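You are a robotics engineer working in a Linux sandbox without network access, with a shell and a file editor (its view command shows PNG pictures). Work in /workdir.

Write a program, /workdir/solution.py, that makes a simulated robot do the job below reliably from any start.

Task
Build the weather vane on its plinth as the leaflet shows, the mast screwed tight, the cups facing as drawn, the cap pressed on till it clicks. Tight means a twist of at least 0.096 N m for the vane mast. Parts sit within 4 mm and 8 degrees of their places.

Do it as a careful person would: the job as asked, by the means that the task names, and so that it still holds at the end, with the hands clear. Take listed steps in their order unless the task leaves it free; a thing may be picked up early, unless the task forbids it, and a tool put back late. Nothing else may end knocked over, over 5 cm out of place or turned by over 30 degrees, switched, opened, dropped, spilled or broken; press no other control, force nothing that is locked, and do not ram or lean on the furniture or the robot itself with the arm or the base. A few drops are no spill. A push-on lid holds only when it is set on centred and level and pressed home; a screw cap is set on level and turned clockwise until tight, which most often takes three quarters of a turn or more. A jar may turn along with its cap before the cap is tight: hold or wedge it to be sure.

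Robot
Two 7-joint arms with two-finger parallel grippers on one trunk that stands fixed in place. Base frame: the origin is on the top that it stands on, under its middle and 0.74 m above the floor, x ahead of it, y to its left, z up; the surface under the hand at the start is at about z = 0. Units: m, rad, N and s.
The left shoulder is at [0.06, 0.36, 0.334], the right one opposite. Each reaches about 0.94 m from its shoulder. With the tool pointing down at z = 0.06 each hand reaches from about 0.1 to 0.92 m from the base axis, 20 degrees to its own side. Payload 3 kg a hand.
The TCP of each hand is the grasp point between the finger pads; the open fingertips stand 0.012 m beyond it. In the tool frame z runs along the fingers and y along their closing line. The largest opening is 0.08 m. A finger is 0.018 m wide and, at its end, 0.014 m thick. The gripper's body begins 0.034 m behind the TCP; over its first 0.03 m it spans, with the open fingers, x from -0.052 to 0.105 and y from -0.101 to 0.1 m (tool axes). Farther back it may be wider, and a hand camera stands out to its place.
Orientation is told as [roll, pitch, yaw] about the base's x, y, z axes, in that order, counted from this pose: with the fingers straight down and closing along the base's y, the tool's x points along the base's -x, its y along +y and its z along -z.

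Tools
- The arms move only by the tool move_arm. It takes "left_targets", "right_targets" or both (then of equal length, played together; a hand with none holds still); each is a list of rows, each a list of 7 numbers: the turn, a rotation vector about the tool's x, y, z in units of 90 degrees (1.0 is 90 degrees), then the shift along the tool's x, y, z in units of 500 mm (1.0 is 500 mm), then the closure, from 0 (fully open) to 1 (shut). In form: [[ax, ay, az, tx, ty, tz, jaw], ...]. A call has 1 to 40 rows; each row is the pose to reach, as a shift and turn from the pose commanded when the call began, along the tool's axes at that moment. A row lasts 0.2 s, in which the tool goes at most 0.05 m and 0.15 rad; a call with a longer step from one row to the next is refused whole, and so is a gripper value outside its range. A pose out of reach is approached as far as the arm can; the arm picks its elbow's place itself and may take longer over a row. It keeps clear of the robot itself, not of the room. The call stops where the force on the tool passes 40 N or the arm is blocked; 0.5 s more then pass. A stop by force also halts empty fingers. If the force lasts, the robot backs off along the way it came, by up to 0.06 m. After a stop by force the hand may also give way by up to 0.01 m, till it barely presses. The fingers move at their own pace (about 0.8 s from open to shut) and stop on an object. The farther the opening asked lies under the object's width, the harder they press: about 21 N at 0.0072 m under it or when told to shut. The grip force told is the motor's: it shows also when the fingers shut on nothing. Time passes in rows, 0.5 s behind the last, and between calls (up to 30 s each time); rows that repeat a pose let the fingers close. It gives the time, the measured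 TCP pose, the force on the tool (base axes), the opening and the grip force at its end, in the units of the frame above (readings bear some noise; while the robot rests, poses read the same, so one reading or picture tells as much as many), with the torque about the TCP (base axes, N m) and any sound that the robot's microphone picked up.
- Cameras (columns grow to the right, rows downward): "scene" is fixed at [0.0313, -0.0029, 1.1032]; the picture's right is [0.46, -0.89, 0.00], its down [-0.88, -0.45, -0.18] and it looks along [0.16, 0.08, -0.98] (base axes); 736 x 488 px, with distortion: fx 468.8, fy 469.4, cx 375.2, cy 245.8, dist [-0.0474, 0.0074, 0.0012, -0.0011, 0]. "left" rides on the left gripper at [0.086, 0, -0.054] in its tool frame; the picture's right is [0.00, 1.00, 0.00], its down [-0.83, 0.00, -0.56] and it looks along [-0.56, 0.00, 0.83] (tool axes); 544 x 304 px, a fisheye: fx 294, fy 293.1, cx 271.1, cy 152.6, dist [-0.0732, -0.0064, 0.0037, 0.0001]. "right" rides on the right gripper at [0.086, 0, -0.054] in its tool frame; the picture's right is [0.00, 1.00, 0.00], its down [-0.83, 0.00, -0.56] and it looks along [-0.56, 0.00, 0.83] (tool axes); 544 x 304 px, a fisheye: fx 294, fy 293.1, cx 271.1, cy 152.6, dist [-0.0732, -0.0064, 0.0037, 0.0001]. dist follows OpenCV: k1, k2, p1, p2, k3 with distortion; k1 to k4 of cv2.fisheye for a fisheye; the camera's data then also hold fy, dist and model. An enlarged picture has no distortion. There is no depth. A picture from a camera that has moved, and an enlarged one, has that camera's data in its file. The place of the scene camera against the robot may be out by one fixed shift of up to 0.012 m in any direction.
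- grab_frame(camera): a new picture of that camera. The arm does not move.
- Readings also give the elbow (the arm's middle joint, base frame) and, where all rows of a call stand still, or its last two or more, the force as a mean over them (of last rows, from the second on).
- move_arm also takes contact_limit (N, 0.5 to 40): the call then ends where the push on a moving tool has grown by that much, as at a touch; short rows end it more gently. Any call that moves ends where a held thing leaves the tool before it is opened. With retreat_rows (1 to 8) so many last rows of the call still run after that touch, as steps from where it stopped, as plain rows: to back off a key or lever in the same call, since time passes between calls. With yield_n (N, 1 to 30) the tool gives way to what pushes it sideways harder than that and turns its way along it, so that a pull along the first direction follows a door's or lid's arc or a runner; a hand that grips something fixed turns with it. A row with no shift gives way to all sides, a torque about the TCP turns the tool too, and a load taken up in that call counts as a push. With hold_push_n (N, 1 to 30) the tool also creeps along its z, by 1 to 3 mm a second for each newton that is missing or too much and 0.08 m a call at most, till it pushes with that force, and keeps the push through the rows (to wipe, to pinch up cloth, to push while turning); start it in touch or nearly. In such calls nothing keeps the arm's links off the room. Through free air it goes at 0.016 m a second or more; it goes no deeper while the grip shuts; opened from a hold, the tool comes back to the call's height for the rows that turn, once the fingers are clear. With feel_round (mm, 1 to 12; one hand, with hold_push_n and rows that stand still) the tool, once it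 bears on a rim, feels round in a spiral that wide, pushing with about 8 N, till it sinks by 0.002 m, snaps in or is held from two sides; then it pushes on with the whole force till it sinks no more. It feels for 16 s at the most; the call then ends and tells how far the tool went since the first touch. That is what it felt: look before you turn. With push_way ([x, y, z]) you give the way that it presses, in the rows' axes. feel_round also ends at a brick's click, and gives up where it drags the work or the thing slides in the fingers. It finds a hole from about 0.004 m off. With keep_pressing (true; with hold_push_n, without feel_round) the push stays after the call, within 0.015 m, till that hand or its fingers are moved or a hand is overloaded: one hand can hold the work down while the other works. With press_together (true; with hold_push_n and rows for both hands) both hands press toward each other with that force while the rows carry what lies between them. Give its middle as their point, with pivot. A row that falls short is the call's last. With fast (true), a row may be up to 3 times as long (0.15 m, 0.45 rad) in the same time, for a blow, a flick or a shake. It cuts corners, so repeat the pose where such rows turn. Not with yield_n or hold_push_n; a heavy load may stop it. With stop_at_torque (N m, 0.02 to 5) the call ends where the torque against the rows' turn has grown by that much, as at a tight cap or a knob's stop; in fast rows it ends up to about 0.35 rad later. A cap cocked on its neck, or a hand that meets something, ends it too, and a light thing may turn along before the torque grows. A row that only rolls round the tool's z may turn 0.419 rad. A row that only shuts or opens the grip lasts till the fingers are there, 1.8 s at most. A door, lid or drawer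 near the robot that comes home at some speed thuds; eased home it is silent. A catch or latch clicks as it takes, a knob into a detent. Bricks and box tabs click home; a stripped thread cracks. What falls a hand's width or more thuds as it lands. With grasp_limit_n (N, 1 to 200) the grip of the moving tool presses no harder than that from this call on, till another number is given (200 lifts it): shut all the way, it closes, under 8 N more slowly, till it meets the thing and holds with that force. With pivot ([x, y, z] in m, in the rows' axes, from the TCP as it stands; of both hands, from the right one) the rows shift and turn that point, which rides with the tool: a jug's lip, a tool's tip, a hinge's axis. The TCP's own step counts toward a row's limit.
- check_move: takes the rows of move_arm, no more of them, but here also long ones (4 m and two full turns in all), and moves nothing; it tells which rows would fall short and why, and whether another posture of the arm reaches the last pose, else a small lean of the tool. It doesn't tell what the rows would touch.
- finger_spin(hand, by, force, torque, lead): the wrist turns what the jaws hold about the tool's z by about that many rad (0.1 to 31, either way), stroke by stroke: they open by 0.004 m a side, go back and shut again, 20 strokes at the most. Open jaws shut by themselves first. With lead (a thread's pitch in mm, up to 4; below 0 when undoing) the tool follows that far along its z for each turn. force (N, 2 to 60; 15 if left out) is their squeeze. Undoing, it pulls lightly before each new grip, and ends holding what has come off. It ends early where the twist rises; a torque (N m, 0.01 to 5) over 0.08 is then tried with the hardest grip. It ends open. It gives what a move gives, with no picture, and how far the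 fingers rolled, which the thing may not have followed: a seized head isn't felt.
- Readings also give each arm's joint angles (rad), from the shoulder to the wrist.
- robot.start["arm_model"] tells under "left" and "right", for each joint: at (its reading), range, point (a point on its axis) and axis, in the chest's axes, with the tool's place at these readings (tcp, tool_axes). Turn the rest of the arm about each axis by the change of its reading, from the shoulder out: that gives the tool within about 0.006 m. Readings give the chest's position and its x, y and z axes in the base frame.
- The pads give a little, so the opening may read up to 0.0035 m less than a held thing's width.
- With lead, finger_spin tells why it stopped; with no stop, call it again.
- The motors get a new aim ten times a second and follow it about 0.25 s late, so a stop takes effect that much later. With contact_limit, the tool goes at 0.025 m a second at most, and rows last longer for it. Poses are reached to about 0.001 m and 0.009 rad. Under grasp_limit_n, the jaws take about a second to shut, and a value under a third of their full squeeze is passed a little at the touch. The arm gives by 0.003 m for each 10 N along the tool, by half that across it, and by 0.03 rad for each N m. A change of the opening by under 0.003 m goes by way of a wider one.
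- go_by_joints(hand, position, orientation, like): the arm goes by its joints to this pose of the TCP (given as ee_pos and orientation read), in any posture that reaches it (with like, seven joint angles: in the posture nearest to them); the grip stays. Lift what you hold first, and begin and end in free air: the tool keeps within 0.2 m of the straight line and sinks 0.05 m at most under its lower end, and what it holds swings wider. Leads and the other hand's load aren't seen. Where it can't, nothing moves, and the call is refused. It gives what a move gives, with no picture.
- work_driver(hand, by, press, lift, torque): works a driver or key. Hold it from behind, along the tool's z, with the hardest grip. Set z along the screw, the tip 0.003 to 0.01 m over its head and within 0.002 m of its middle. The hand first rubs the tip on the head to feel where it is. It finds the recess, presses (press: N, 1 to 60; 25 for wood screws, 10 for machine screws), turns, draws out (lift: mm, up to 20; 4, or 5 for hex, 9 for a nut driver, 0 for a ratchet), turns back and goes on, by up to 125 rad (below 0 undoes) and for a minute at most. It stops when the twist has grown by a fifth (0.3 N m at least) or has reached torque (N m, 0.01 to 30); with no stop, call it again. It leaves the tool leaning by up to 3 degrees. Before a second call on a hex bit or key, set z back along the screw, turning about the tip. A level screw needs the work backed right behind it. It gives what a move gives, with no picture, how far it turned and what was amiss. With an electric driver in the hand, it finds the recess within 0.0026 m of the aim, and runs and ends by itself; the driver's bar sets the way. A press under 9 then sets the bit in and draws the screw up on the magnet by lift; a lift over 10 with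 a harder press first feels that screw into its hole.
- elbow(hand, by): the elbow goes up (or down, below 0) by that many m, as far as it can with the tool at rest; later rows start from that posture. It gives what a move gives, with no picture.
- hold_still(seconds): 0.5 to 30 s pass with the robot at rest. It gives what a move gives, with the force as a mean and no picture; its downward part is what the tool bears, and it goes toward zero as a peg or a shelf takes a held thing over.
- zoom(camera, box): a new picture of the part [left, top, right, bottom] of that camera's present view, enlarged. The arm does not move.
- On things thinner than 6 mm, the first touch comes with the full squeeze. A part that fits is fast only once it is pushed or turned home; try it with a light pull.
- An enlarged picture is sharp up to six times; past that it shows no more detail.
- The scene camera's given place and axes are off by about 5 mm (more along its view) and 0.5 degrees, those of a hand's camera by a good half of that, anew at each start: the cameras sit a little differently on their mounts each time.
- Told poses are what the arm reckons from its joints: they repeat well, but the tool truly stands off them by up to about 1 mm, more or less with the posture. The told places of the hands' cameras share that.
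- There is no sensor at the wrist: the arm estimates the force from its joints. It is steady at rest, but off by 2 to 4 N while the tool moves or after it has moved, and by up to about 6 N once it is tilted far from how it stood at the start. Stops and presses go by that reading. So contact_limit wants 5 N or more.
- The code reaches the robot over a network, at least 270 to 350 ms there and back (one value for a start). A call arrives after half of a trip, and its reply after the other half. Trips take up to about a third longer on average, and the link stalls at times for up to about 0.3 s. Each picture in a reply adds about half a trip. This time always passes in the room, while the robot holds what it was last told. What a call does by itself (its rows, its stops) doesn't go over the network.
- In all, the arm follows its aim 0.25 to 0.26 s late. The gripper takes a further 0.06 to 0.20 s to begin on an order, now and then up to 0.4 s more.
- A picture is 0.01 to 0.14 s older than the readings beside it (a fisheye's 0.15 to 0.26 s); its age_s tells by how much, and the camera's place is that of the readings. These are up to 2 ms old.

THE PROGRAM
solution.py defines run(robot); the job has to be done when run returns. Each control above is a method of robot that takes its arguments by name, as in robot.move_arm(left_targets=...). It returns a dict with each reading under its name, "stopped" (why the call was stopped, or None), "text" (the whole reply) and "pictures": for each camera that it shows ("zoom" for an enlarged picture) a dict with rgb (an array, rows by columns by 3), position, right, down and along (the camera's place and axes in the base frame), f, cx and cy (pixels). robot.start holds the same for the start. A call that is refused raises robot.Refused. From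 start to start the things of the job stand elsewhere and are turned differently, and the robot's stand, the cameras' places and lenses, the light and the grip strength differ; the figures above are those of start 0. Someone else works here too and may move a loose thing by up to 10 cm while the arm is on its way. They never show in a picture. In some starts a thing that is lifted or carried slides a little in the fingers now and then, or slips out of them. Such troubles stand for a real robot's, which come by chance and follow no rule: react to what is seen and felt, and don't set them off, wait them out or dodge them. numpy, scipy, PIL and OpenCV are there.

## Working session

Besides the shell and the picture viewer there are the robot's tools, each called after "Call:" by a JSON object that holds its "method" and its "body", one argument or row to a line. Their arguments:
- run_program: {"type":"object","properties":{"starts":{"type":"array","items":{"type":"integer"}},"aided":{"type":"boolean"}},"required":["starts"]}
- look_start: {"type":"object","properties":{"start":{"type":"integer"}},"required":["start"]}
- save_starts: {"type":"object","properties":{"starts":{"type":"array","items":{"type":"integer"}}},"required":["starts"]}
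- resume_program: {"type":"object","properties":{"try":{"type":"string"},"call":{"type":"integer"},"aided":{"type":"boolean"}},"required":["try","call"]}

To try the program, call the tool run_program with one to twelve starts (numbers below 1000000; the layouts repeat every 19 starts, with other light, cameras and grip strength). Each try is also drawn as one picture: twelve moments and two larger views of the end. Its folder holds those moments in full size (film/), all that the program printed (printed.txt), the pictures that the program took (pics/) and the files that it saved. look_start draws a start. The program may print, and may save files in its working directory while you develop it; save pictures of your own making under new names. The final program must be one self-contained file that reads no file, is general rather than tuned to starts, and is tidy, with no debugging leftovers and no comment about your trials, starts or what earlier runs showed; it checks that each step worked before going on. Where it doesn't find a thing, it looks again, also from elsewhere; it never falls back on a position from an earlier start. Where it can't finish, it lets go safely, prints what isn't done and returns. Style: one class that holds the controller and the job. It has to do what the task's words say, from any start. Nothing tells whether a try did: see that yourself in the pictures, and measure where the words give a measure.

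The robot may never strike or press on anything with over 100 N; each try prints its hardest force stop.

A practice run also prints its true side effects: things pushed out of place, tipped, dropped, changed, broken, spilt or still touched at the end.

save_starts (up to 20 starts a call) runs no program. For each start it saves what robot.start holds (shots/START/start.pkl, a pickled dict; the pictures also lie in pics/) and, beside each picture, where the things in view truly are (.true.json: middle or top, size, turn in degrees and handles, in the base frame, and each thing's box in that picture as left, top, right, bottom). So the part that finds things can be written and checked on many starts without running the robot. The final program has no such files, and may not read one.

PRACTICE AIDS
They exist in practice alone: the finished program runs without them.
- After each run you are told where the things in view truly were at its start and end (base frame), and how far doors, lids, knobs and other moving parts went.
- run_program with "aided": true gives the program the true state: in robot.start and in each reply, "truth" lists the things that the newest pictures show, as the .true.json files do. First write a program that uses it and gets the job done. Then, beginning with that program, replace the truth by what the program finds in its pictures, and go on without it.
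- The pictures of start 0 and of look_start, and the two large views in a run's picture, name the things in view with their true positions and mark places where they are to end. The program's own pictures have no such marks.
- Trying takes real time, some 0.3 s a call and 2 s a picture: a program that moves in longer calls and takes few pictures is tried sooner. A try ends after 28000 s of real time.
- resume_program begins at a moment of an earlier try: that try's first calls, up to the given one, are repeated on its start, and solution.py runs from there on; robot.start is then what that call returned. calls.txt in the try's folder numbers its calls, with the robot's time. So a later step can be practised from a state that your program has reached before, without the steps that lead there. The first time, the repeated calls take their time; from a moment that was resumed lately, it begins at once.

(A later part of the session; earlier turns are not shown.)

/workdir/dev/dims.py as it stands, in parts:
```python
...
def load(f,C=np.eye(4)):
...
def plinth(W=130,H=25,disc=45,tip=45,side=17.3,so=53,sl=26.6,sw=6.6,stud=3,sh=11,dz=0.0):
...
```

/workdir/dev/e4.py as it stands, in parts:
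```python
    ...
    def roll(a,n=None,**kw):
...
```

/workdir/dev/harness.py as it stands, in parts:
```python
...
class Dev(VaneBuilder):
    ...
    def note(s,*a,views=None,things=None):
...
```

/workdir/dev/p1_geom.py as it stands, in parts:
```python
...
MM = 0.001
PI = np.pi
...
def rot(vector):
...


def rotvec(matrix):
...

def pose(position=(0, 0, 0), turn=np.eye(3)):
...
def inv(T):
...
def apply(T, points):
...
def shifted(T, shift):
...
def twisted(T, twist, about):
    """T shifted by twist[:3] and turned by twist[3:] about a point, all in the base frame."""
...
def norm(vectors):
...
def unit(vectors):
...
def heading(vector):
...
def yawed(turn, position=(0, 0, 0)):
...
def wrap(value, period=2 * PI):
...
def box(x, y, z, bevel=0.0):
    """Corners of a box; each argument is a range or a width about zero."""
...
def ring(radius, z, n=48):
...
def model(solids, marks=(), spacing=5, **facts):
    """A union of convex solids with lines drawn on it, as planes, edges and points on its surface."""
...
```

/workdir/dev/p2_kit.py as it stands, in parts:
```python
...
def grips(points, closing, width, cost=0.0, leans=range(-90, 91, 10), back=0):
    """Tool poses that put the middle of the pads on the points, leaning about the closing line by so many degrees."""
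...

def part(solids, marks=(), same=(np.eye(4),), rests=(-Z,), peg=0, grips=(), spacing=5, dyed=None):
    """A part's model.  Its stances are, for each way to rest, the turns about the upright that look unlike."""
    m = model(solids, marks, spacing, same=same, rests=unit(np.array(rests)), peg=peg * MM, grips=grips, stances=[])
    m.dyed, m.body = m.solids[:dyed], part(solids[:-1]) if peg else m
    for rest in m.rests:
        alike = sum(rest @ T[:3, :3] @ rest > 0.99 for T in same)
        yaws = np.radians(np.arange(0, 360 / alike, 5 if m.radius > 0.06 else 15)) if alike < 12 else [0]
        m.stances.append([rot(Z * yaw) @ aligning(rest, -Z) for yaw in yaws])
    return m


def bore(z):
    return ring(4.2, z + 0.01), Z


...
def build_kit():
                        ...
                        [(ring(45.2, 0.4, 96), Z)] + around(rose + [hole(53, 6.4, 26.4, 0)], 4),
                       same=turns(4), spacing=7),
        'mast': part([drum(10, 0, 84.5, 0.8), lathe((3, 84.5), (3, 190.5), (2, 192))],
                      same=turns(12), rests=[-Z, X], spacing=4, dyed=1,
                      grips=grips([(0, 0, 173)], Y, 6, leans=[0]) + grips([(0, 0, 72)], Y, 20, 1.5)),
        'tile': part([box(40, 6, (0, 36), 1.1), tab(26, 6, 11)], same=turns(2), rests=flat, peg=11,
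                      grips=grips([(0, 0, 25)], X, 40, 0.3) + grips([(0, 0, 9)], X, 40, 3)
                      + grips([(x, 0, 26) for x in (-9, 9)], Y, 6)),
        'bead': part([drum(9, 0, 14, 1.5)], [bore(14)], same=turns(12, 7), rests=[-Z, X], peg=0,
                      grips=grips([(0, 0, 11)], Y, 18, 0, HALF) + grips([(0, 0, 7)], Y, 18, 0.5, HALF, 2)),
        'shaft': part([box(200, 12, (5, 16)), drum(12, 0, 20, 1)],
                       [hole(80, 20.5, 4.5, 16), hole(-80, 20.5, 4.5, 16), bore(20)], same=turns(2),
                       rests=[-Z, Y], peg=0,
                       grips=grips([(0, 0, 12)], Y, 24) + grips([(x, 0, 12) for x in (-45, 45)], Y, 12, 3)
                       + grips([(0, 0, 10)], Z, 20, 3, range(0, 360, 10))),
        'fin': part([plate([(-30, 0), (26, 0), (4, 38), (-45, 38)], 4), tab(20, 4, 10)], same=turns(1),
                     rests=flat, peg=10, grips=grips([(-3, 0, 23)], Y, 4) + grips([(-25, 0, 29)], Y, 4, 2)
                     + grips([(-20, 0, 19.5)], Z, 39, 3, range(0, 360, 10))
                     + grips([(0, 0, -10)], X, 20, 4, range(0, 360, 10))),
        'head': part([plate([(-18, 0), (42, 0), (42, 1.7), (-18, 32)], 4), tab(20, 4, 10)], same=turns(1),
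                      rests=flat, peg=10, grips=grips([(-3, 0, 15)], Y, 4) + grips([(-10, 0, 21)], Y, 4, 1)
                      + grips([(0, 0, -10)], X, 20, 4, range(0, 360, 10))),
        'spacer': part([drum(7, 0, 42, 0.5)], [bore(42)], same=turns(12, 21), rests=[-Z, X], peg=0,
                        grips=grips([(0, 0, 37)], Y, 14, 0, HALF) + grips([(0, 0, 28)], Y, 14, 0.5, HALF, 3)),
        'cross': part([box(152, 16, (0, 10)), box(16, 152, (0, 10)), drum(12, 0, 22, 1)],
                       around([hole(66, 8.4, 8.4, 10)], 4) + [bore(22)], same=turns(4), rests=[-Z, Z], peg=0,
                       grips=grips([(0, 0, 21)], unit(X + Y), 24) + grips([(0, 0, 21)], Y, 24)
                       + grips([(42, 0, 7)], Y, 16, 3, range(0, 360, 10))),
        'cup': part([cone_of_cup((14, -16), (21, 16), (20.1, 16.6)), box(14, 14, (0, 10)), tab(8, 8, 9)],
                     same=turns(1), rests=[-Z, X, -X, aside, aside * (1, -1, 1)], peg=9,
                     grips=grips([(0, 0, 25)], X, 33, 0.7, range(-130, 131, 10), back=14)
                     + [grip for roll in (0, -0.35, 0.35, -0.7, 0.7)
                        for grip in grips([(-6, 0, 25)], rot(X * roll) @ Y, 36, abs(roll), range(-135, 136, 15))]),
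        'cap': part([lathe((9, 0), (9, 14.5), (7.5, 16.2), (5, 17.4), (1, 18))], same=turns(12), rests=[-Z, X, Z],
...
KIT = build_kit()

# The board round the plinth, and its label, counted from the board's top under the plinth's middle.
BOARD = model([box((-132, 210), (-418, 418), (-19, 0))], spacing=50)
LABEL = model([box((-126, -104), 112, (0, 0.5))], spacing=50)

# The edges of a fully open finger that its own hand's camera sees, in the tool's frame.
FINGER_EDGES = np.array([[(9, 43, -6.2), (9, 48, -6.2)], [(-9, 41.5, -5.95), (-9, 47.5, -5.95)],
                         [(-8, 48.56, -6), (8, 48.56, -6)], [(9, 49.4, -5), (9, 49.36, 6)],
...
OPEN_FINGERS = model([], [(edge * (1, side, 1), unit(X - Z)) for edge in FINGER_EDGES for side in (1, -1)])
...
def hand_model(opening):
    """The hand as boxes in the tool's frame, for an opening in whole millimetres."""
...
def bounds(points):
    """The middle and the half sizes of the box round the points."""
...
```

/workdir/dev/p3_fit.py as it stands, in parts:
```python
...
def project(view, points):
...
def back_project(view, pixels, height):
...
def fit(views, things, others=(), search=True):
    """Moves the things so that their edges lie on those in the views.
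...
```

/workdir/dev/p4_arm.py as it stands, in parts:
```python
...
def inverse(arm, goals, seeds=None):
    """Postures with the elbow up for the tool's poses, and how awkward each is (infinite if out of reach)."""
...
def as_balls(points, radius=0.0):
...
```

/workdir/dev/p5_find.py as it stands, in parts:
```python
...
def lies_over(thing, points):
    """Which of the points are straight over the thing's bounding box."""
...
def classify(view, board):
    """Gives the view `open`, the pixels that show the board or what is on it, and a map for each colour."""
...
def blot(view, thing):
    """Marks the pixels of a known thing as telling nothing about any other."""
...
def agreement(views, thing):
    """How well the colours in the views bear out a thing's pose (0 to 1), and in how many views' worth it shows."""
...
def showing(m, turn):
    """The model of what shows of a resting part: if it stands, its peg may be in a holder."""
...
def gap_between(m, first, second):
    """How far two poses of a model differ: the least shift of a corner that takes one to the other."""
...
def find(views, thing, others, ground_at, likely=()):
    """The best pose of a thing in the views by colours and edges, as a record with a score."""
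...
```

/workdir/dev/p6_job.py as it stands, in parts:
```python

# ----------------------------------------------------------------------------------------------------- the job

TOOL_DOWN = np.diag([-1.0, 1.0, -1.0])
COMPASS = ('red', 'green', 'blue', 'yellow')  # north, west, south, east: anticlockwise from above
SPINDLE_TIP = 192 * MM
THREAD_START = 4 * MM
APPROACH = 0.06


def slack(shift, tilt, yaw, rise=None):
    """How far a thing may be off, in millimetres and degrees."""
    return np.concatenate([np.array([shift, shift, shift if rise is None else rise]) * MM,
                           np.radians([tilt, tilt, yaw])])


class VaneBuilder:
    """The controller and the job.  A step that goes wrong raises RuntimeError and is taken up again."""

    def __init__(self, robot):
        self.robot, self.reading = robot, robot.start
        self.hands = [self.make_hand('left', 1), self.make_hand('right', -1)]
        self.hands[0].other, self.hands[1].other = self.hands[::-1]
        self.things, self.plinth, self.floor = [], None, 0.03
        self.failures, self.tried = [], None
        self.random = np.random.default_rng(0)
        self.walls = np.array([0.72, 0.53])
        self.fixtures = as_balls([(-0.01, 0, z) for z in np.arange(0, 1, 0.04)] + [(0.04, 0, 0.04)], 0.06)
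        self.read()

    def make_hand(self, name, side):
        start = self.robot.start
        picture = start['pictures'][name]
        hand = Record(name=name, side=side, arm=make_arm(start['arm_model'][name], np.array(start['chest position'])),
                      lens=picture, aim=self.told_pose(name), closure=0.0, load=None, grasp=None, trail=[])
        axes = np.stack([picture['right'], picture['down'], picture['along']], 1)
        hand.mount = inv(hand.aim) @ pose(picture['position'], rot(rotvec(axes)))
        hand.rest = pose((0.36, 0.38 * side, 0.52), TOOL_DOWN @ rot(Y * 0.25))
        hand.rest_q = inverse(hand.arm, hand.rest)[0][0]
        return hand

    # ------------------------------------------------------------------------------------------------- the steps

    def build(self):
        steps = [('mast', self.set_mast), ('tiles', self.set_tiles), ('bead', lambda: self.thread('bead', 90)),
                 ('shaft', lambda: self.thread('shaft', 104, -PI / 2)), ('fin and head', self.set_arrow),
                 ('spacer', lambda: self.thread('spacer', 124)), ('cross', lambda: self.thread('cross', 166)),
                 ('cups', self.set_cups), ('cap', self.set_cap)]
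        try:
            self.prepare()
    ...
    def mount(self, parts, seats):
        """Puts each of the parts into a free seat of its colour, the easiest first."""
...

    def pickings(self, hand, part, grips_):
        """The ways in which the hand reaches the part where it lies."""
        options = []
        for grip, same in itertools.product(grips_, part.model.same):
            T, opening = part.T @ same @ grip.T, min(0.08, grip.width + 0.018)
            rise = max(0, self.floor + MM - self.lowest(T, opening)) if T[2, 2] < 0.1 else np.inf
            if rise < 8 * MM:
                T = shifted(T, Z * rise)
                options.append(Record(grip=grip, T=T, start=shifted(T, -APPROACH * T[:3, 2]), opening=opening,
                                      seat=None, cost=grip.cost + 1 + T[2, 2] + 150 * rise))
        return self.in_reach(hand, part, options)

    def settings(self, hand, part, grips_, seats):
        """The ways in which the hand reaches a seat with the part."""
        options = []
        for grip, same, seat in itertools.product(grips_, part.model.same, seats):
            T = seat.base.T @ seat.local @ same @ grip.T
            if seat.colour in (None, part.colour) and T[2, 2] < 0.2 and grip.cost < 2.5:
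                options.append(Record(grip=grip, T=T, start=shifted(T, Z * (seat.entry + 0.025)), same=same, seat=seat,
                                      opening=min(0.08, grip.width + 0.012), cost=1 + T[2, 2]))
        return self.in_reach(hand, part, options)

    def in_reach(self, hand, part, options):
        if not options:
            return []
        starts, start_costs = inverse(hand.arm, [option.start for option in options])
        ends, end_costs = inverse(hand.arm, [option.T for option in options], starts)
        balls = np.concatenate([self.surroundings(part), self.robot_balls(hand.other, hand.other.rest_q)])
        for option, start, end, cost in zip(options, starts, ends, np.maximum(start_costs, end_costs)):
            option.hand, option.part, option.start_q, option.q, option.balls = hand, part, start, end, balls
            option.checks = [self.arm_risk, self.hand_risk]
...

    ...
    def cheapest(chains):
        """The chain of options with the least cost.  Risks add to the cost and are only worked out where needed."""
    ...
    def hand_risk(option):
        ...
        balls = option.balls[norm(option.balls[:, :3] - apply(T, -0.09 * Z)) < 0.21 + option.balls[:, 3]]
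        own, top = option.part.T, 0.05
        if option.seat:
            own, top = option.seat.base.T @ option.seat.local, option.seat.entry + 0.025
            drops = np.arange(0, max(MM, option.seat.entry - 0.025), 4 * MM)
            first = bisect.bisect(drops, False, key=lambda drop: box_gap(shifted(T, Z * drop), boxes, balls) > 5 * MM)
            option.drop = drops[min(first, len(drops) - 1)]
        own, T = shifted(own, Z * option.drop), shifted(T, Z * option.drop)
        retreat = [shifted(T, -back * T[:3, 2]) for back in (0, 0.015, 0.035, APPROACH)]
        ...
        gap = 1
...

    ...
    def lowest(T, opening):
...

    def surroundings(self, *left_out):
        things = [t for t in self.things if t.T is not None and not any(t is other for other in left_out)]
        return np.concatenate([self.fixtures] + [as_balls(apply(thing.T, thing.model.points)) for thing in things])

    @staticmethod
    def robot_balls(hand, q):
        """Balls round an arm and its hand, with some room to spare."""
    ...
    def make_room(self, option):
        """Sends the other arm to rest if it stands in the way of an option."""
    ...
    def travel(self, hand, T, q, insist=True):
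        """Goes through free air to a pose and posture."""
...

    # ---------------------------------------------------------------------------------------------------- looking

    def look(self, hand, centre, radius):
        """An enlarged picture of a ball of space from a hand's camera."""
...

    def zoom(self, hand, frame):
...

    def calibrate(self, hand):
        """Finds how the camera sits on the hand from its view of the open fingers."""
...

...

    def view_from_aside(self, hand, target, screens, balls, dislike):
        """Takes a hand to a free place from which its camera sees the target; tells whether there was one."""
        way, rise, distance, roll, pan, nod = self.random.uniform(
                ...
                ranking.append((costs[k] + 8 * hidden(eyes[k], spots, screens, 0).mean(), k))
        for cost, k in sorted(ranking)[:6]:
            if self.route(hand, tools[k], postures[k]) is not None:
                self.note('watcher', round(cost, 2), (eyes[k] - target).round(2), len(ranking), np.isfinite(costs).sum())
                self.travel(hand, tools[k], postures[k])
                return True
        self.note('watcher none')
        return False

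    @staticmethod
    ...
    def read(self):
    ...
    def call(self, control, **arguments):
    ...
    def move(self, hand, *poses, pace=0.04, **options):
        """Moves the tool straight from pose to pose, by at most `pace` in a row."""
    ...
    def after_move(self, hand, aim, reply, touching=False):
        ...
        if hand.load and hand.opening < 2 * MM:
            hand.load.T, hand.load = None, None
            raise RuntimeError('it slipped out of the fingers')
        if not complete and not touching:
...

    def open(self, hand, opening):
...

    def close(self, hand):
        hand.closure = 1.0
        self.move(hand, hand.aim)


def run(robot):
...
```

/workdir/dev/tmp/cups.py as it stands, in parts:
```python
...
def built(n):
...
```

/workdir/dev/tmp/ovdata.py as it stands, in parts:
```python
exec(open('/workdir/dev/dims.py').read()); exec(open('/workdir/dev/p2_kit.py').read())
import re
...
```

View /tmp/a.png

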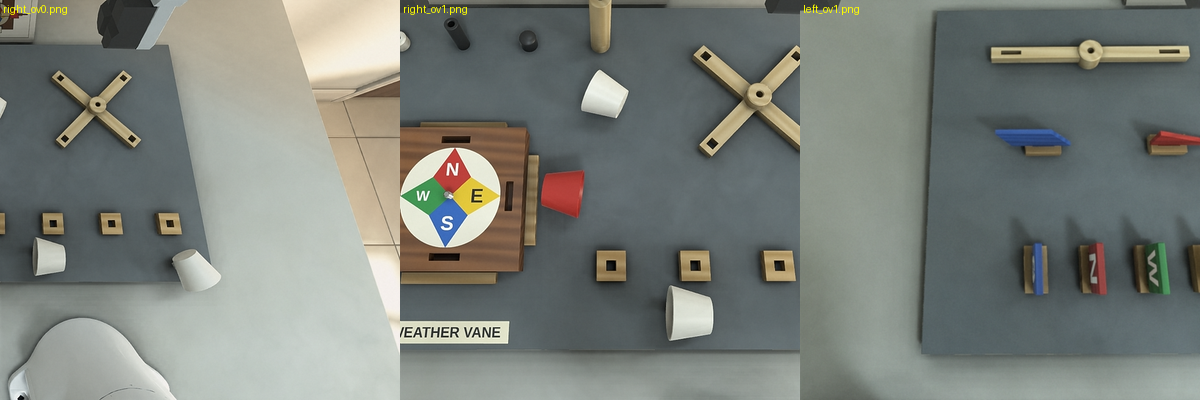

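```bash
cd /workdir; cp dev/p6_job.py dev/tmp/p6_old.py; python3 - <<'E'
old=open('/workdir/dev/tmp/p6_old.py').read()
def cut(a,b): return old[old.index(a):old.index(b)]
head='''

# ----------------------------------------------------------------------------------------------------- the job

TOOL_DOWN = np.diag([-1.0, 1.0, -1.0])
COMPASS = ('red', 'green', 'blue', 'yellow')  # north, west, south, east: anticlockwise from above
PLINTH_HEIGHT = 24.5 * MM
SPINDLE_TIP = 192 * MM
MAST_TORQUE = 0.14
APPROACH = 0.06

# How far a thing may be off from where it is expected: as a rule, and after a mishap.
RESTING = slack(3, 0.4, 5, 1), slack(6, 6, 12, 3)
HELD = slack(1.2, 2, 2), slack(5, 10, 10)
SEATED = slack(1, 1.5, 2, 1.5), slack(2, 4, 10, 4)
FIXED = slack(1, 0.3, 1), slack(3, 1, 4, 1.5)


def make_thing(name, colour, base=None, place=(0, 0, 0), yaw=0.0, entry=None, proud=0):
    """A thing of the kit with its seat on another one.

    It first meets that one `entry` above the seat, and stays `proud` of it until it is screwed or pressed home.
    """
    m, local = KIT[name], yawed(yaw, np.array(place) * MM)
    seat = Record(base=base, local=local, entry=entry or m.peg or SPINDLE_TIP - local[2, 3], proud=proud * MM)
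    return Record(name=name, colour=colour, model=m, seat=seat, T=None, built=base is None, fast=not proud,
                  handy=None, spot=None)


def leaflet(plinth):
    """The steps of the leaflet.  Each is a list of parts, which may go on in any order."""
    quarters = [k * PI / 2 for k in range(4)]
    mast = make_thing('mast', 'wood', plinth, entry=11.2 * MM, proud=4)
    shaft = make_thing('shaft', 'wood', mast, (0, 0, 98.5), -PI / 2)
    cross = make_thing('cross', 'wood', mast, (0, 0, 160.5))
    return [[mast],
            [make_thing('tile', colour, plinth, rot(Z * way) @ (53, 0, 0), way + PI / 2)
             for way, colour in zip(quarters, COMPASS)],
            [make_thing('bead', 'white', mast, (0, 0, 84.5))],
            [shaft],
            [make_thing('fin', 'blue', shaft, (-80, 0, 16)), make_thing('head', 'red', shaft, (80, 0, 16))],
            [make_thing('spacer', 'black', mast, (0, 0, 118.5))],
            [cross],
            [make_thing('cup', colour, cross, rot(Z * way) @ (66, 0, 10), way - PI / 2)
             for way, colour in zip(quarters, ('white', 'white', 'white', 'red'))],
            [make_thing('cap', 'black', mast, (0, 0, 183), proud=4)]]


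def levelled(T):
    return yawed(heading(T[:3, 0]), T[:3, 3])


class VaneBuilder:
    """The controller and the job.  A move that goes wrong raises RuntimeError, and the step is taken up again."""

    def __init__(self, robot):
        self.robot, self.reading = robot, robot.start
        self.hands = [self.make_hand('left', 1), self.make_hand('right', -1)]
        self.hands[0].other, self.hands[1].other = self.hands[::-1]
        self.plinth = make_thing('plinth', 'brown')
        self.steps = leaflet(self.plinth)
        self.parts = [part for step in self.steps for part in step]
        self.board = Record(model=BOARD, T=pose((0.3, 0, 0.02)), built=True)
        self.walls = np.array([0.72, 0.53])
        self.stand = as_balls([(-0.01, 0, z) for z in np.arange(0, 1, 0.04)] + [(0.04, 0, 0.04)], 0.06)
        self.fixtures, self.free = self.stand, np.zeros((0, 3))
        self.unsure, self.clicked, self.tried, self.failures = True, False, None, []
        self.random = np.random.default_rng(0)
        self.read()

'''
mk=cut("    def make_hand","    # ------------------------------------------------------------------------------------------------- the steps").replace("load=None, grasp=None, trail=[])","load=None, grasp=None, trail=[],\n                      work=None, calibrated=False)")
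body='''    @property
    def floor(self):
        return 0.03 if self.plinth.T is None else self.plinth.T[2, 3] - PLINTH_HEIGHT

    def place(self, seat):
        """The pose of a seat, also of one on a part that is still to be built in."""
        return (seat.base.T if seat.base.built else self.place(seat.base.seat)) @ seat.local

    # ------------------------------------------------------------------------------------------------- the steps

    def build(self):
        try:
            for step in self.steps:
                self.take_step(step)
        except (RuntimeError, self.robot.Refused) as trouble:
            print(f'Stopped, as {trouble}.')
        self.withdraw()
        left = [f'{part.colour} {part.name}' for part in self.parts if not (part.built and part.fast)]
        print(f'Not done: {", ".join(left)}.' if left else 'The weather vane is built.')

    def take_step(self, step):
        self.failures, troubles = [], 0
        while not all(part.built and part.fast for part in step):
            self.tried = None
            try:
                self.advance(step)
            except (RuntimeError, self.robot.Refused) as trouble:
                troubles += 1
                if troubles > 5 + len(step):
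                    raise
                print(f'{step[0].name}: {trouble}; trying again')
                self.failures += [(self.tried.hand, self.tried.q)] if self.tried else []
                self.unsure = True

    def advance(self, step):
        """Makes the next move toward the end of a step."""
        for hand in self.hands:
            self.back_off(hand)
        holder = next((hand for hand in self.hands if hand.load), None)
        waiting = [part for part in step if not part.built]
        if holder:
            self.deliver(holder, any(part is holder.load for part in waiting))
        elif self.unsure:
            self.survey()
        elif not waiting:
            (self.tighten if step[0].name == 'mast' else self.press_cap)(step[0])
        else:
            self.pick(self.next_pick(waiting))

    def next_pick(self, waiting):
        """A way to take a part that will be hard to get at later, else one of the step, else one in its way."""
        loose = [part for part in self.parts if not part.built and part.T is not None]
        later = [part for part in loose if not any(part is other for other in waiting)]
        waiting = [part for part in waiting if part.T is not None]
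        for part in later:
            if part.handy is None:
                part.handy = self.will_be_handy(part, part.T)
        plans = itertools.chain((self.plan_aside(part) for part in later if not part.handy),
                                (self.plan(part, part.seat, self.surroundings(part)) for part in waiting),
                                (self.plan_aside(part) for part in waiting),
                                (self.plan_aside(part) for part in loose for other in waiting
                                 if part is not other and norm((part.T - other.T)[:3, 3]) < 0.11))
        plan = next(filter(None, plans), None)
        if not plan:
            raise RuntimeError('no part of it can be reached' if waiting else 'a part is not to be seen')
        return plan[0]

    def deliver(self, hand, due):
        """Sets the held part into its seat if it is due and the grip suits; else stands it on the board."""
        part = hand.load
        self.measure([self.look_at(hand, part)], [(part, HELD)])
        option = self.plan_held(hand, part.seat) if due and not part.spot else None
        if option:
            self.set_in(option)
        else:
            self.set_aside(hand, self.spots(part))

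    def withdraw(self):
        """Puts down what a hand still holds, and takes both hands clear."""
        for hand in sorted(self.hands * 2, key=lambda hand: hand.load is None):
            try:
                self.back_off(hand)
                if hand.load:
                    self.set_aside(hand, self.spots(hand.load, for_good=True))
                self.travel(hand, hand.rest, hand.rest_q)
            except (RuntimeError, self.robot.Refused) as trouble:
                print(f'The {hand.name} hand is not clear yet, as {trouble}.')

    # ---------------------------------------------------------------------------------------------- handling parts

    def go_to(self, option):
        """Takes the hand to where an option begins."""
        self.tried = option
        self.make_room(option)
        if not option.hand.load:
            self.open(option.hand, option.opening)
        self.travel(option.hand, option.start, option.start_q)
        option.hand.work = option

    def reach_for(self, option, leeways):
        """Takes a close look at the part, then brings the fingers to it."""
        hand, part, expected = option.hand, option.part, option.part.T
        self.go_to(option)
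        if not self.measure([self.look_at(hand, part)], [(part, leeways)]):
            raise RuntimeError(f'the {part.name} is not where it was')
        if gap_between(part.model, expected, part.T) > 0.015:
            raise RuntimeError(f'the {part.name} has moved')
        T = part.T @ inv(expected) @ option.T
        self.move(hand, shifted(T, Z * max(0, self.floor + 0.7 * MM - self.lowest(T, option.opening))), pace=8 * MM)

    def pick(self, option):
        hand, part = option.hand, option.part
        self.reach_for(option, RESTING)
        self.open(hand, 0)
        if not 2 * MM < hand.opening < option.grip.width + 8 * MM:
            raise RuntimeError(f'the fingers missed the {part.name}')
        hand.load, hand.grasp, part.lay = part, inv(hand.T) @ part.T, part.T
        self.move(hand, shifted(hand.aim, Z * 0.012), shifted(hand.aim, Z * 0.05), pace=0.01)
        hand.work = None

    def let_go(self, hand):
        """Opens the fingers and draws them back."""
        hand.load = None
        self.open(hand, hand.work.opening)
        back = -hand.aim[:3, 2]
        self.move(hand, shifted(hand.aim, 0.01 * back), shifted(hand.aim, APPROACH * back), pace=0.015)
        hand.work = None

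    def back_off(self, hand):
        """Takes a hand whose work was broken off straight up into free air."""
        option, hand.work = hand.work, None
        if option:
            if not hand.load:
                self.open(hand, option.opening)
            rise = max(option.start[2, 3], option.T[2, 3] + 0.04) - hand.T[2, 3]
            if rise > 0:
                self.move(hand, shifted(hand.aim, Z * rise), pace=8 * MM)

    def set_aside(self, hand, spots):
        part = hand.load
        option = next(filter(None, (self.plan_held(hand, spot) for spot in spots)), None)
        part.spot = part.handy = None
        if not option:
            raise RuntimeError(f'there is no place for the {part.name}')
        self.go_to(option)
        self.move(hand, shifted(option.T, Z * 8 * MM), pace=0.015)
        self.move(hand, shifted(option.T, -Z * 1.5 * MM), pace=MM, contact_limit=8)
        part.T = self.place(option.seat) @ option.same
        self.let_go(hand)
        if not self.measure([self.look_at(hand, part)], [(part, RESTING)]):
            raise RuntimeError(f'the {part.name} did not stay where it was put')

    def set_in(self, option):
        """Sets the held part into its seat, watched by the other hand, and sees that it stays there."""
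        hand, part, seat = option.hand, option.part, option.seat
        self.go_to(option)
        hand.grasp = hand.grasp @ inv(option.same)
        self.read()
        self.post_watcher(option)
        self.find_hole(hand, part)
        for _ in range(3):
            depth = self.height(part) - max(option.drop, seat.proud)
            if depth < 0.8 * MM:
                break
            reach = depth + 1.5 * MM + hand.aim[2, 3] - hand.T[2, 3]
            self.move(hand, shifted(hand.aim, -Z * reach), pace=max(1.5 * MM, reach / 20), contact_limit=10)
            self.watch(hand, part, HELD)
        if self.height(part) - max(option.drop, seat.proud) > 3 * MM:
            raise RuntimeError(f'the {part.name} sticks on its way in')
        self.turn_true(hand, seat.base)
        self.let_go(hand)
        part.T = shifted(self.place(seat), Z * seat.proud)
        self.watch(hand, part, SEATED)
        part.built = self.sits(part)
        if not part.built:
            raise RuntimeError(f'the {part.name} does not sit right')

    def find_hole(self, hand, part):
        """Pecks at the seat, correcting after each peck, until the part's tip is in."""
        entry, tip, lag = part.seat.entry, -Z * part.model.peg, np.zeros(3)
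        self.watch(hand, part, HELD)
        for peck in range(20):
            lag += (apply(hand.aim @ hand.grasp, tip) - apply(part.T, tip) - lag) * (0.5, 0.5, 0)
            dither = self.random.normal(0, 0.03 * MM * peck, 3) * (1, 1, 0)
            aim = shifted(levelled(self.place(part.seat)) @ inv(hand.grasp), Z * entry + lag + dither)
            if norm(rotvec((inv(aim) @ hand.T)[:3, :3])) > 0.25:
                raise RuntimeError(f'the {part.name} has slid in the fingers')
            above = shifted(aim, Z * 6 * MM)
            if peck:
                lift = shifted(hand.aim, Z * (above - hand.aim)[2, 3])
                self.move(hand, lift, above, above, shifted(aim, -Z * 3.5 * MM), pace=2.5 * MM)
            else:
                self.move(hand, shifted(aim, Z * 0.012), above, pace=5 * MM)
            self.watch(hand, part, HELD)
            if self.height(part) < entry - 2 * MM:
                return
        raise RuntimeError(f'the {part.name} does not go in')

    def height(self, part):
        return (inv(self.place(part.seat)) @ part.T)[2, 3]

    def sits(self, part):
        home = shifted(self.place(part.seat), Z * (0 if part.fast else part.seat.proud))
        return min(norm((part.T @ same - home)[:3, 3]) + 0.03 * norm(rotvec((inv(home) @ part.T @ same)[:3, :3]))
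                   * (len(part.model.same) < 12) for same in part.model.same) < 5 * MM

    def turn_true(self, hand, base):
        """Turns the arrow or the rotor to face as drawn, by the part that the hand holds in it."""
        if base.name in ('shaft', 'cross'):
            error = wrap(heading(self.place(base.seat)[:3, 0]) - heading(base.T[:3, 0]))
            if abs(error) > 0.012:
                turns_ = [np.append(np.zeros(5), turn) for turn in np.linspace(0, error, 5)[1:]]
                self.move(hand, *(twisted(hand.aim, turn, base.T[:3, 3]) for turn in turns_), pace=4 * MM)
                self.carry(base, twisted(base.T, turns_[-1], base.T[:3, 3]))

    def from_above(self, part, height, width):
        """The best way to bring a hand straight down to a part on the plinth, with room for the wrist to roll."""
        upright = grips([(0, 0, height)], Y, width, leans=[0])
        options = [option for hand in self.hands
                   for option in self.pickings(hand, part, upright, self.surroundings(part))]
        for option in options:
            option.cost += (option.q[6] - (option.hand.arm.low[6] + option.hand.arm.high[6]) / 2) ** 2
        plan = self.cheapest([[option] for option in options])
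        if not plan:
            raise RuntimeError(f'the {part.name} is out of reach')
        return plan[0]

    def tighten(self, mast):
        option = self.from_above(mast, 173, 6)
        hand = option.hand
        self.reach_for(option, SEATED)
        for _ in range(4):
            reply = self.call('finger_spin', hand=hand.name, by=30, force=15, torque=MAST_TORQUE, lead=1.0)
            hand.aim, hand.closure = hand.T, 1 - hand.opening / 0.08
            if reply['stopped']:
                break
        self.let_go(hand)
        self.post_watcher(option)
        mast.T = shifted(self.place(mast.seat), Z * MM)
        self.watch(hand, mast, SEATED)
        mast.fast = 'torque asked' in reply['text'] and self.height(mast) < 1.8 * MM
        if not mast.fast:
            raise RuntimeError('the mast is not tight')
        mast.T = self.place(mast.seat)

    def press_cap(self, cap):
        """Presses the cap home with the shut fingertips, harder each time, until it clicks."""
        option = self.from_above(cap, 33, 0)
        hand = option.hand
        self.reach_for(option, SEATED)
        self.open(hand, 0)
        above = hand.aim
        for limit in (12, 22, 32):
            if not self.clicked:
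                self.move(hand, shifted(above, -Z * 0.028), pace=MM, contact_limit=limit)
                self.move(hand, above, pace=5 * MM)
        self.let_go(hand)
        cap.T = self.place(cap.seat)
        cap.built = self.measure([self.look_at(hand, cap)], [(cap, SEATED)])
        cap.fast = self.clicked
        if not (cap.built and cap.fast):
            raise RuntimeError('the cap has not clicked home')

    # --------------------------------------------------------------------------------------------------- planning

    def plan(self, part, seat, balls):
        """The best pair of a way to take the part and a way to bring it to the seat with that same grip."""
        chains = []
        for hand in self.hands:
            pickings = self.pickings(hand, part, part.model.grips, balls)
            usable = [grip for grip in part.model.grips if any(option.grip is grip for option in pickings)]
            settings = self.settings(hand, part, usable, seat, balls)
            chains += [[first, then] for first in pickings for then in settings if then.grip is first.grip]
        return self.cheapest(chains)

    def plan_held(self, hand, seat):
        held = Record(T=inv(hand.grasp), width=hand.opening, cost=0.0)
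        options = self.settings(hand, hand.load, [held], seat, self.surroundings(hand.load))
        return (self.cheapest([[option] for option in options]) or [None])[0]

    def plan_aside(self, part):
        """A way to move a part to a handier spot, if it is one that stands by itself."""
        balls = self.surroundings(part)
        if part.name in ('tile', 'fin', 'head') or not self.cheapest(
                [[option] for hand in self.hands for option in self.pickings(hand, part, part.model.grips, balls)]):
            return None
        for spot in self.spots(part):
            plan = self.plan(part, spot, balls)
            if plan:
                part.spot = spot
                return plan
        return None

    def will_be_handy(self, part, T):
        """Whether the part, lying at T, can be taken to its seat when its turn comes."""
        turn = next(k for k, step in enumerate(self.steps) if any(part is other for other in step))
        before = [other for step in self.steps[:turn] for other in step if not other.built]
        ghosts = [as_balls(apply(self.place(other.seat), other.model.points))
                  for other in before + self.steps[turn] if other is not part]
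        plan = self.plan(Record(model=part.model, T=T), part.seat,
                         np.concatenate([self.surroundings(part, *before), *ghosts]))
        return bool(plan) and sum(option.cost for option in plan) < 9

    def spots(self, part, for_good=False):
        """Free places on the board where the part can stand and will be handy, the roomiest first."""
        if part.spot:
            yield part.spot
        others = self.surroundings(part)
        room = cdist(self.free[:, :2], others[others[:, 2] > self.floor + 0.012, :2]).min(1)
        room -= norm(part.model.corners[:, :2]).max()
        merit = (room.clip(max=0.08) + 0.7 * norm(self.free - self.plinth.T[:3, 3]).clip(max=0.26)
                 - 0.1 * norm(self.free - part.T[:3, 3]) + self.random.normal(0, 0.008, len(room)))
        for k in [k for k in np.argsort(-merit) if room[k] > 0.015][:16]:
            T = yawed(self.random.uniform(-PI, PI), (*self.free[k, :2], self.floor + part.model.peg))
            if for_good or self.will_be_handy(part, T):
                yield Record(base=self.board, local=inv(self.board.T) @ T, entry=0.02)

'''
plan=cut("    def pickings","    # ---------------------------------------------------------------------------------------------------- looking")
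plan=plan.replace("def pickings(self, hand, part, grips_):","def pickings(self, hand, part, grips_, balls):").replace("return self.in_reach(hand, part, options)","return self.in_reach(hand, part, options, balls)")
plan=plan.replace("def settings(self, hand, part, grips_, seats):","def settings(self, hand, part, grips_, seat, balls):")
plan=plan.replace('''        options = []
        for grip, same, seat in itertools.product(grips_, part.model.same, seats):
            T = seat.base.T @ seat.local @ same @ grip.T
            if seat.colour in (None, part.colour) and T[2, 2] < 0.2 and grip.cost < 2.5:
                options.append(Record(grip=grip, T=T, start=shifted(T, Z * (seat.entry + 0.025)), same=same, seat=seat,
                                      opening=min(0.08, grip.width + 0.012), cost=1 + T[2, 2]))
''','''        options, goal = [], levelled(self.place(seat))
        for grip, same in itertools.product(grips_, part.model.same):
            T = goal @ same @ grip.T
            if T[2, 2] < 0.2 and grip.cost < 2.5:
                options.append(Record(grip=grip, T=T, start=shifted(T, Z * (seat.entry + 0.025)), same=same, seat=seat,
                                      own=goal, opening=min(0.08, grip.width + 0.012), cost=1 + T[2, 2]))
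''')
plan=plan.replace("seat=None, cost=grip.cost + 1","seat=None, own=part.T, cost=grip.cost + 1")
plan=plan.replace("def in_reach(self, hand, part, options):","def in_reach(self, hand, part, options, balls):").replace("np.concatenate([self.surroundings(part), self.robot_balls(hand.other, hand.other.rest_q)])","np.concatenate([balls, self.robot_balls(hand.other, hand.other.rest_q)])")
plan=plan.replace('''        own, top = option.part.T, 0.05
        if option.seat:
            own, top = option.seat.base.T @ option.seat.local, option.seat.entry + 0.025
''','''        top = option.seat.entry + 0.025 if option.seat else 0.05
        if option.seat:
''').replace("own, T = shifted(own, Z * option.drop)","own, T = shifted(option.own, Z * option.drop)")
plan=plan.replace('''    def surroundings(self, *left_out):
        things = [t for t in self.things if t.T is not None and not any(t is other for other in left_out)]
        return np.concatenate([self.fixtures] + [as_balls(apply(thing.T, thing.model.points)) for thing in things])
''','''    def known(self, *left_out):
        return [t for t in (self.plinth, *self.parts) if t.T is not None and not any(t is out for out in left_out)]

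    def surroundings(self, *left_out):
        return np.concatenate([self.fixtures] + [as_balls(apply(t.T, t.model.points)) for t in self.known(*left_out)])
''')
look='''    # ---------------------------------------------------------------------------------------------------- looking

'''+cut("    def look(self","    def calibrate")+'''    def look_at(self, hand, thing):
        return self.look(hand, apply(thing.T, thing.model.middle), thing.model.radius + 0.012)

    def calibrate(self, hand):
        """Finds how the camera sits on the hand from its view of the open fingers."""
        views = [self.look(hand, apply(hand.T, (0, side * 0.05, -0.003)), 0.028) for side in (1, -1)]
        fingers = Record(model=OPEN_FINGERS, T=hand.T, pivot=hand.mount[:3, 3], slack=slack(5, 0.35, 0.35))
        fit(views, [fingers])
        if fingers.match > 0.75:
            hand.mount, hand.calibrated = inv(fingers.T) @ hand.T @ hand.mount, True

    def overview(self, first):
        """Enlarged pictures of the board from above by both hands; after the first ones, from somewhere else."""
        views = []
        for hand in self.hands:
            ahead, aside = (0, 0) if first else self.random.uniform((-0.02, -0.08), (0.12, 0.08))
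            T = pose((0.31 + ahead, self.board.T[1, 3] + hand.side * (0.24 + aside), 0.365),
                     TOOL_DOWN @ rot(Y * (0.3 + 2 * ahead)))
            self.open(hand, 0.08)
            self.travel(hand, T, inverse(hand.arm, T)[0][0])
        for hand in self.hands:
            if not hand.calibrated:
                self.calibrate(hand)
            views += [self.zoom(hand, (left, 10, left + 220, 230)) for left in (40, 162, 284) if hand.calibrated]
        return views

    def survey(self):
        """Finds the loose parts anew.  While one is missing or doubtful, it looks again from elsewhere."""
        views, found = [], []
        sought = sorted((part for part in self.parts if not part.built),
                        key=lambda part: -norm(bounds(np.concatenate(part.model.dyed))[1]) + (part.colour == 'black'))
        for attempt, needed in enumerate((0.55, 0.45, 0.4, 0.35)):
            views += self.overview(first=attempt == 0)
            if views and (self.plinth.T is not None or self.find_plinth(views)):
                self.sort_out(views, [part for part in self.parts if part.built] + found)
                found += [part for part in sought if not any(part is other for other in found)
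                          and self.find_part(views, part, found, needed)]
                if len(found) == len(sought):
                    break
        if self.plinth.T is None:
            raise RuntimeError('the plinth is not to be seen')
        for part in sought:
            if not any(part is other for other in found):
                part.T = None
        self.map_board(views)
        self.unsure = False

    def sort_out(self, views, known):
        for view in views:
            classify(view, self.board)
            for thing in *self.hand_models(), Record(model=LABEL, T=self.board.T), *known:
                blot(view, thing)

    def find_plinth(self, views):
        """Finds the plinth, and north by the colours of the compass on it."""
        for view in views:
            classify(view, self.board)
        best = find(views, self.plinth, self.hand_models(), lambda view, pixel: self.board.T[2, 3])
        if best.score < 0.3:
            return False
        point = part_model([box((14, 32), 10, (0, 0.5))])
        self.plinth.T = levelled(max((best.T @ same for same in best.model.same), key=lambda T: sum(
            agreement(views, Record(model=point, colour=colour, T=T @ yawed(k * PI / 2)))[0]
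            for k, colour in enumerate(COMPASS))))
        self.board.T = yawed(wrap(heading(best.T[:3, 0]), PI / 2), best.T[:3, 3] - Z * PLINTH_HEIGHT)
        self.walls = self.board.T[:2, 3] + ROOM
        return True

    def find_part(self, views, part, found, needed):
        def ground_at(view, pixel):
            top = self.plinth.T[2, 3]
            return top if lies_over(self.plinth, back_project(view, pixel, top)) else self.floor

        likely = [self.place(part.seat)] * part.seat.base.built + [part.T] * (part.T is not None)
        others = [thing for thing in self.known() if thing.built] + found + self.hand_models()
        best = find(views, part, others, ground_at, likely)
        if best.score < needed:
            return False
        if part.T is None or gap_between(part.model, part.T, best.T) > 6 * MM:
            part.handy = None
        part.T, part.spot = best.T, None
        if self.sits(part):
            part.built, part.T = True, shifted(self.place(part.seat), Z * part.seat.proud)
        for view in views:
            blot(view, part)
        return True

    def map_board(self, views):
        """Notes the bare places on the board, the low wooden holders and the leaflet that stands behind it."""
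        grid = apply(self.board.T, [(x, y, 0) for x in np.arange(-0.11, 0.18, 0.01) for y in np.arange(-0.39, 0.4, 0.01)])
        bare, holders = np.zeros(len(grid), bool), [np.zeros((0, 3))]
        for view in views:
            empty = cv2.erode(np.uint8(view.maps['board'] > 0.3) & view.open, np.ones((25, 25)), borderValue=0)
            bare |= cv2.remap(empty, np.float32(project(view, grid))[None], None, cv2.INTER_NEAREST)[0] > 0
            wood = cv2.erode(np.uint8(view.maps['wood'] > 0.5) & view.open, RIM[:5, :5])
            holders.append(back_project(view, np.argwhere(wood[::4, ::4])[:, ::-1] * 4, self.floor + 0.01))
        holders = np.unique((np.concatenate(holders) / (5 * MM)).round(), axis=0) * 5 * MM
        holders[:, 2] = self.floor + 0.009
        self.free = grid[bare]
        self.fixtures = np.concatenate([self.stand, as_balls(holders), as_balls(apply(self.board.T, LEAFLET), 0.008)])

    def hand_models(self):
        return [Record(model=hand_model(round(hand.opening / MM)), T=hand.T) for hand in self.hands]

    def measure(self, views, subjects):
        """Lays things, each given with its leeways, on the views; tells whether the first of them was recognised."""
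        holder = next((hand for hand in self.hands if hand.load is subjects[0][0]), None)
        screens = self.hand_models() + self.known(*(thing for thing, _ in subjects))
        best, best_score = None, -1
        for wide in 0, 1:
            trials = []
            for thing, leeways in subjects:
                trial = Record(model=thing.model, T=thing.T, slack=leeways[wide])
                if leeways is RESTING:
                    trial.model = showing(thing.model, thing.T)
                elif leeways is HELD:
                    trial.pivot = apply(inv(holder.grasp), Z * 3 * MM)
                elif thing is not subjects[0][0]:
                    trial.T = self.unloaded(thing)
                trials.append(trial)
            fit(views, trials, screens)
            score = np.mean([trial.match for trial in trials]) - 0.05 * wide
            if score > best_score:
                best, best_score = trials, score
            if min(trial.match for trial in trials) > 0.8:
                break
        for (thing, _), trial in zip(subjects, best):
            thing.match = trial.match; thing.trial = trial; thing.wide = wide
            if trial.match > 0.5:
                self.carry(thing, trial.T)
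        if holder:
            holder.grasp = inv(holder.T) @ holder.load.T
        return best[0].match > 0.5

    def unloaded(self, thing):
        """The pose of a built thing when nothing presses on it: level, and at its height."""
        home = thing.T if thing is self.plinth else self.place(thing.seat)
        return yawed(heading((home if thing.name == 'mast' else thing.T)[:3, 0]), (*thing.T[:2, 3], home[2, 3]))

    def watch(self, hand, part, leeways):
        """Measures a part and the thing that it goes onto with both hands' cameras."""
        seat = part.seat
        centre = apply(self.place(seat), Z * (min(self.height(part), seat.entry) + 8 * MM))
        views = [self.look(h, centre, 0.045) for h in (hand, hand.other)]
        views[1].slack = slack(0.8, 0.12, 0.12)
        spins = seat.base.name in ('shaft', 'cross')
        if not self.measure(views, [(part, leeways), (seat.base, SEATED if spins else FIXED)]):
            raise RuntimeError(f'the {part.name} is not to be seen at its seat')

    def carry(self, base, T):
        """Gives a thing a new pose; all that is built on it goes along."""
        for part in self.parts:
            if part.built and part.seat.base is base:
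                self.carry(part, T @ inv(base.T) @ part.T)
        base.T = T

    def post_watcher(self, option):
        """Brings the free hand's camera to where it sees the part's seat from the side."""
        hand, watcher, part = option.hand, option.hand.other, option.part
        self.open(watcher, 0.08)
        target = apply(self.place(part.seat), Z * (part.seat.entry - part.model.peg + 4 * MM))
        holding = shifted(option.T, Z * part.seat.entry)
        screens = [Record(model=hand_model(round(hand.opening / MM)), T=holding)] + self.known(part, part.seat.base)
        first_sight = unit((apply(holding, hand.mount[:3, 3]) - target) * (1, 1, 0))
        balls = [self.robot_balls(hand, q) for q in (*option.postures, hand.q)]
        self.view_from_aside(watcher, target, screens, balls,
                             lambda sights: 3 * (sights @ first_sight) ** 2 + 3 * (sights[:, 2] + 0.35) ** 2)

'''
rest=old[old.index("    def view_from_aside"):]
rest=rest.replace("""                self.note('watcher', round(cost, 2), (eyes[k] - target).round(2), len(ranking), np.isfinite(costs).sum())
""","").replace("""                return True
        self.note('watcher none')
        return False
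""","""                return
""").replace("sees the target; tells whether there was one.","sees the target, if there is one.").replace("for cost, k in sorted(ranking)[:6]","for _, k in sorted(ranking)[:6]")
rest=rest.replace("        self.read()\n        return self.reading","        self.read()\n        self.clicked |= 'click' in self.reading['text'] and self.parts[-2].built\n        return self.reading")
rest=rest.replace('''            hand.load.T, hand.load = None, None
            raise RuntimeError('it slipped out of the fingers')''','''            part, hand.load = hand.load, None
            part.T = part.lay
            raise RuntimeError(f'the {part.name} slipped out of the fingers')''')
rest=rest.replace('''    def close(self, hand):
        hand.closure = 1.0
        self.move(hand, hand.aim)

''','')
open('/workdir/dev/p6_job.py','w').write(head+mk+body+plan+look+rest)
p='/workdir/dev/p2_kit.py'; s=open(p).read()
s=s.replace("def part(","def part_model(").replace(": part(",": part_model(").replace("part(solids[:-1])","part_model(solids[:-1])")
s=s.replace("[bore(14)]","bores(14)").replace("[bore(42)]","bores(42)").replace(", bore(20)]","] + bores(20)").replace("+ [bore(22)]","+ bores(22)")
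s=s.replace('''def bore(z):
    return ring(4.2, z + 0.01), Z''','''def bores(height):
    return [(ring(4.2, height + 0.01), Z), (ring(4.2, -0.01), -Z)]''')
s=s.replace("# The board round the plinth, and its label, counted from the board's top under the plinth's middle.\n","# What stands round the plinth, counted from the board's top under its middle: the board with its label, points on the\n# leaflet that leans behind it, and how much room the arms have ahead and to the left.\n")
s=s.replace("(0, 0.5))], spacing=50)\n","(0, 0.5))], spacing=50)\nLEAFLET = np.array([(0.235 + 0.25 * z, y, z) for z in np.arange(-0.01, 0.26, 0.015) for y in np.linspace(-0.22, 0.22, 31)])\nROOM = np.array([0.415, 0.635])\n")
open(p,'w').write(s)
E
sed -n '/def move/,$p' dev/p6_job.py
```

```text
    def move(self, hand, *poses, pace=0.04, **options):
        """Moves the tool straight from pose to pose, by at most `pace` in a row."""
        rows, back = [], inv(hand.aim)
        last = np.zeros(6)
        for T in poses:
            relative = back @ T
            goal = np.concatenate([rotvec(relative[:3, :3]), relative[:3, 3]])
            count = int(max(norm((goal - last)[:3]) / 0.12, norm((goal - last)[3:]) / pace)) + 1
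            rows += [[*(row[:3] / (PI / 2)), *(row[3:] / 0.5), hand.closure]
                     for row in np.linspace(last, goal, count + 1)[1:]]
            last = goal
        reply = self.call('move_arm', **{hand.name + '_targets': np.array(rows).tolist()}, **options)
        return self.after_move(hand, poses[-1], reply, touching=bool(options))

    def after_move(self, hand, aim, reply, touching=False):
        """Keeps track of the commanded pose and of the load; tells whether the move ran to its end."""
        complete = not reply['stopped'] and 'out of reach' not in reply['text']
        hand.aim = aim if complete else hand.T
        if hand.load and hand.opening < 2 * MM:
            part, hand.load = hand.load, None
            part.T = part.lay
            raise RuntimeError(f'the {part.name} slipped out of the fingers')
        if not complete and not touching:
            raise RuntimeError(reply['stopped'] or 'a pose is out of reach')
        return complete

    def open(self, hand, opening):
        if abs(hand.closure - (1 - opening / 0.08)) > 0.01:
            hand.closure = 1 - opening / 0.08
            self.move(hand, hand.aim)


def run(robot):
    VaneBuilder(robot).build()
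```

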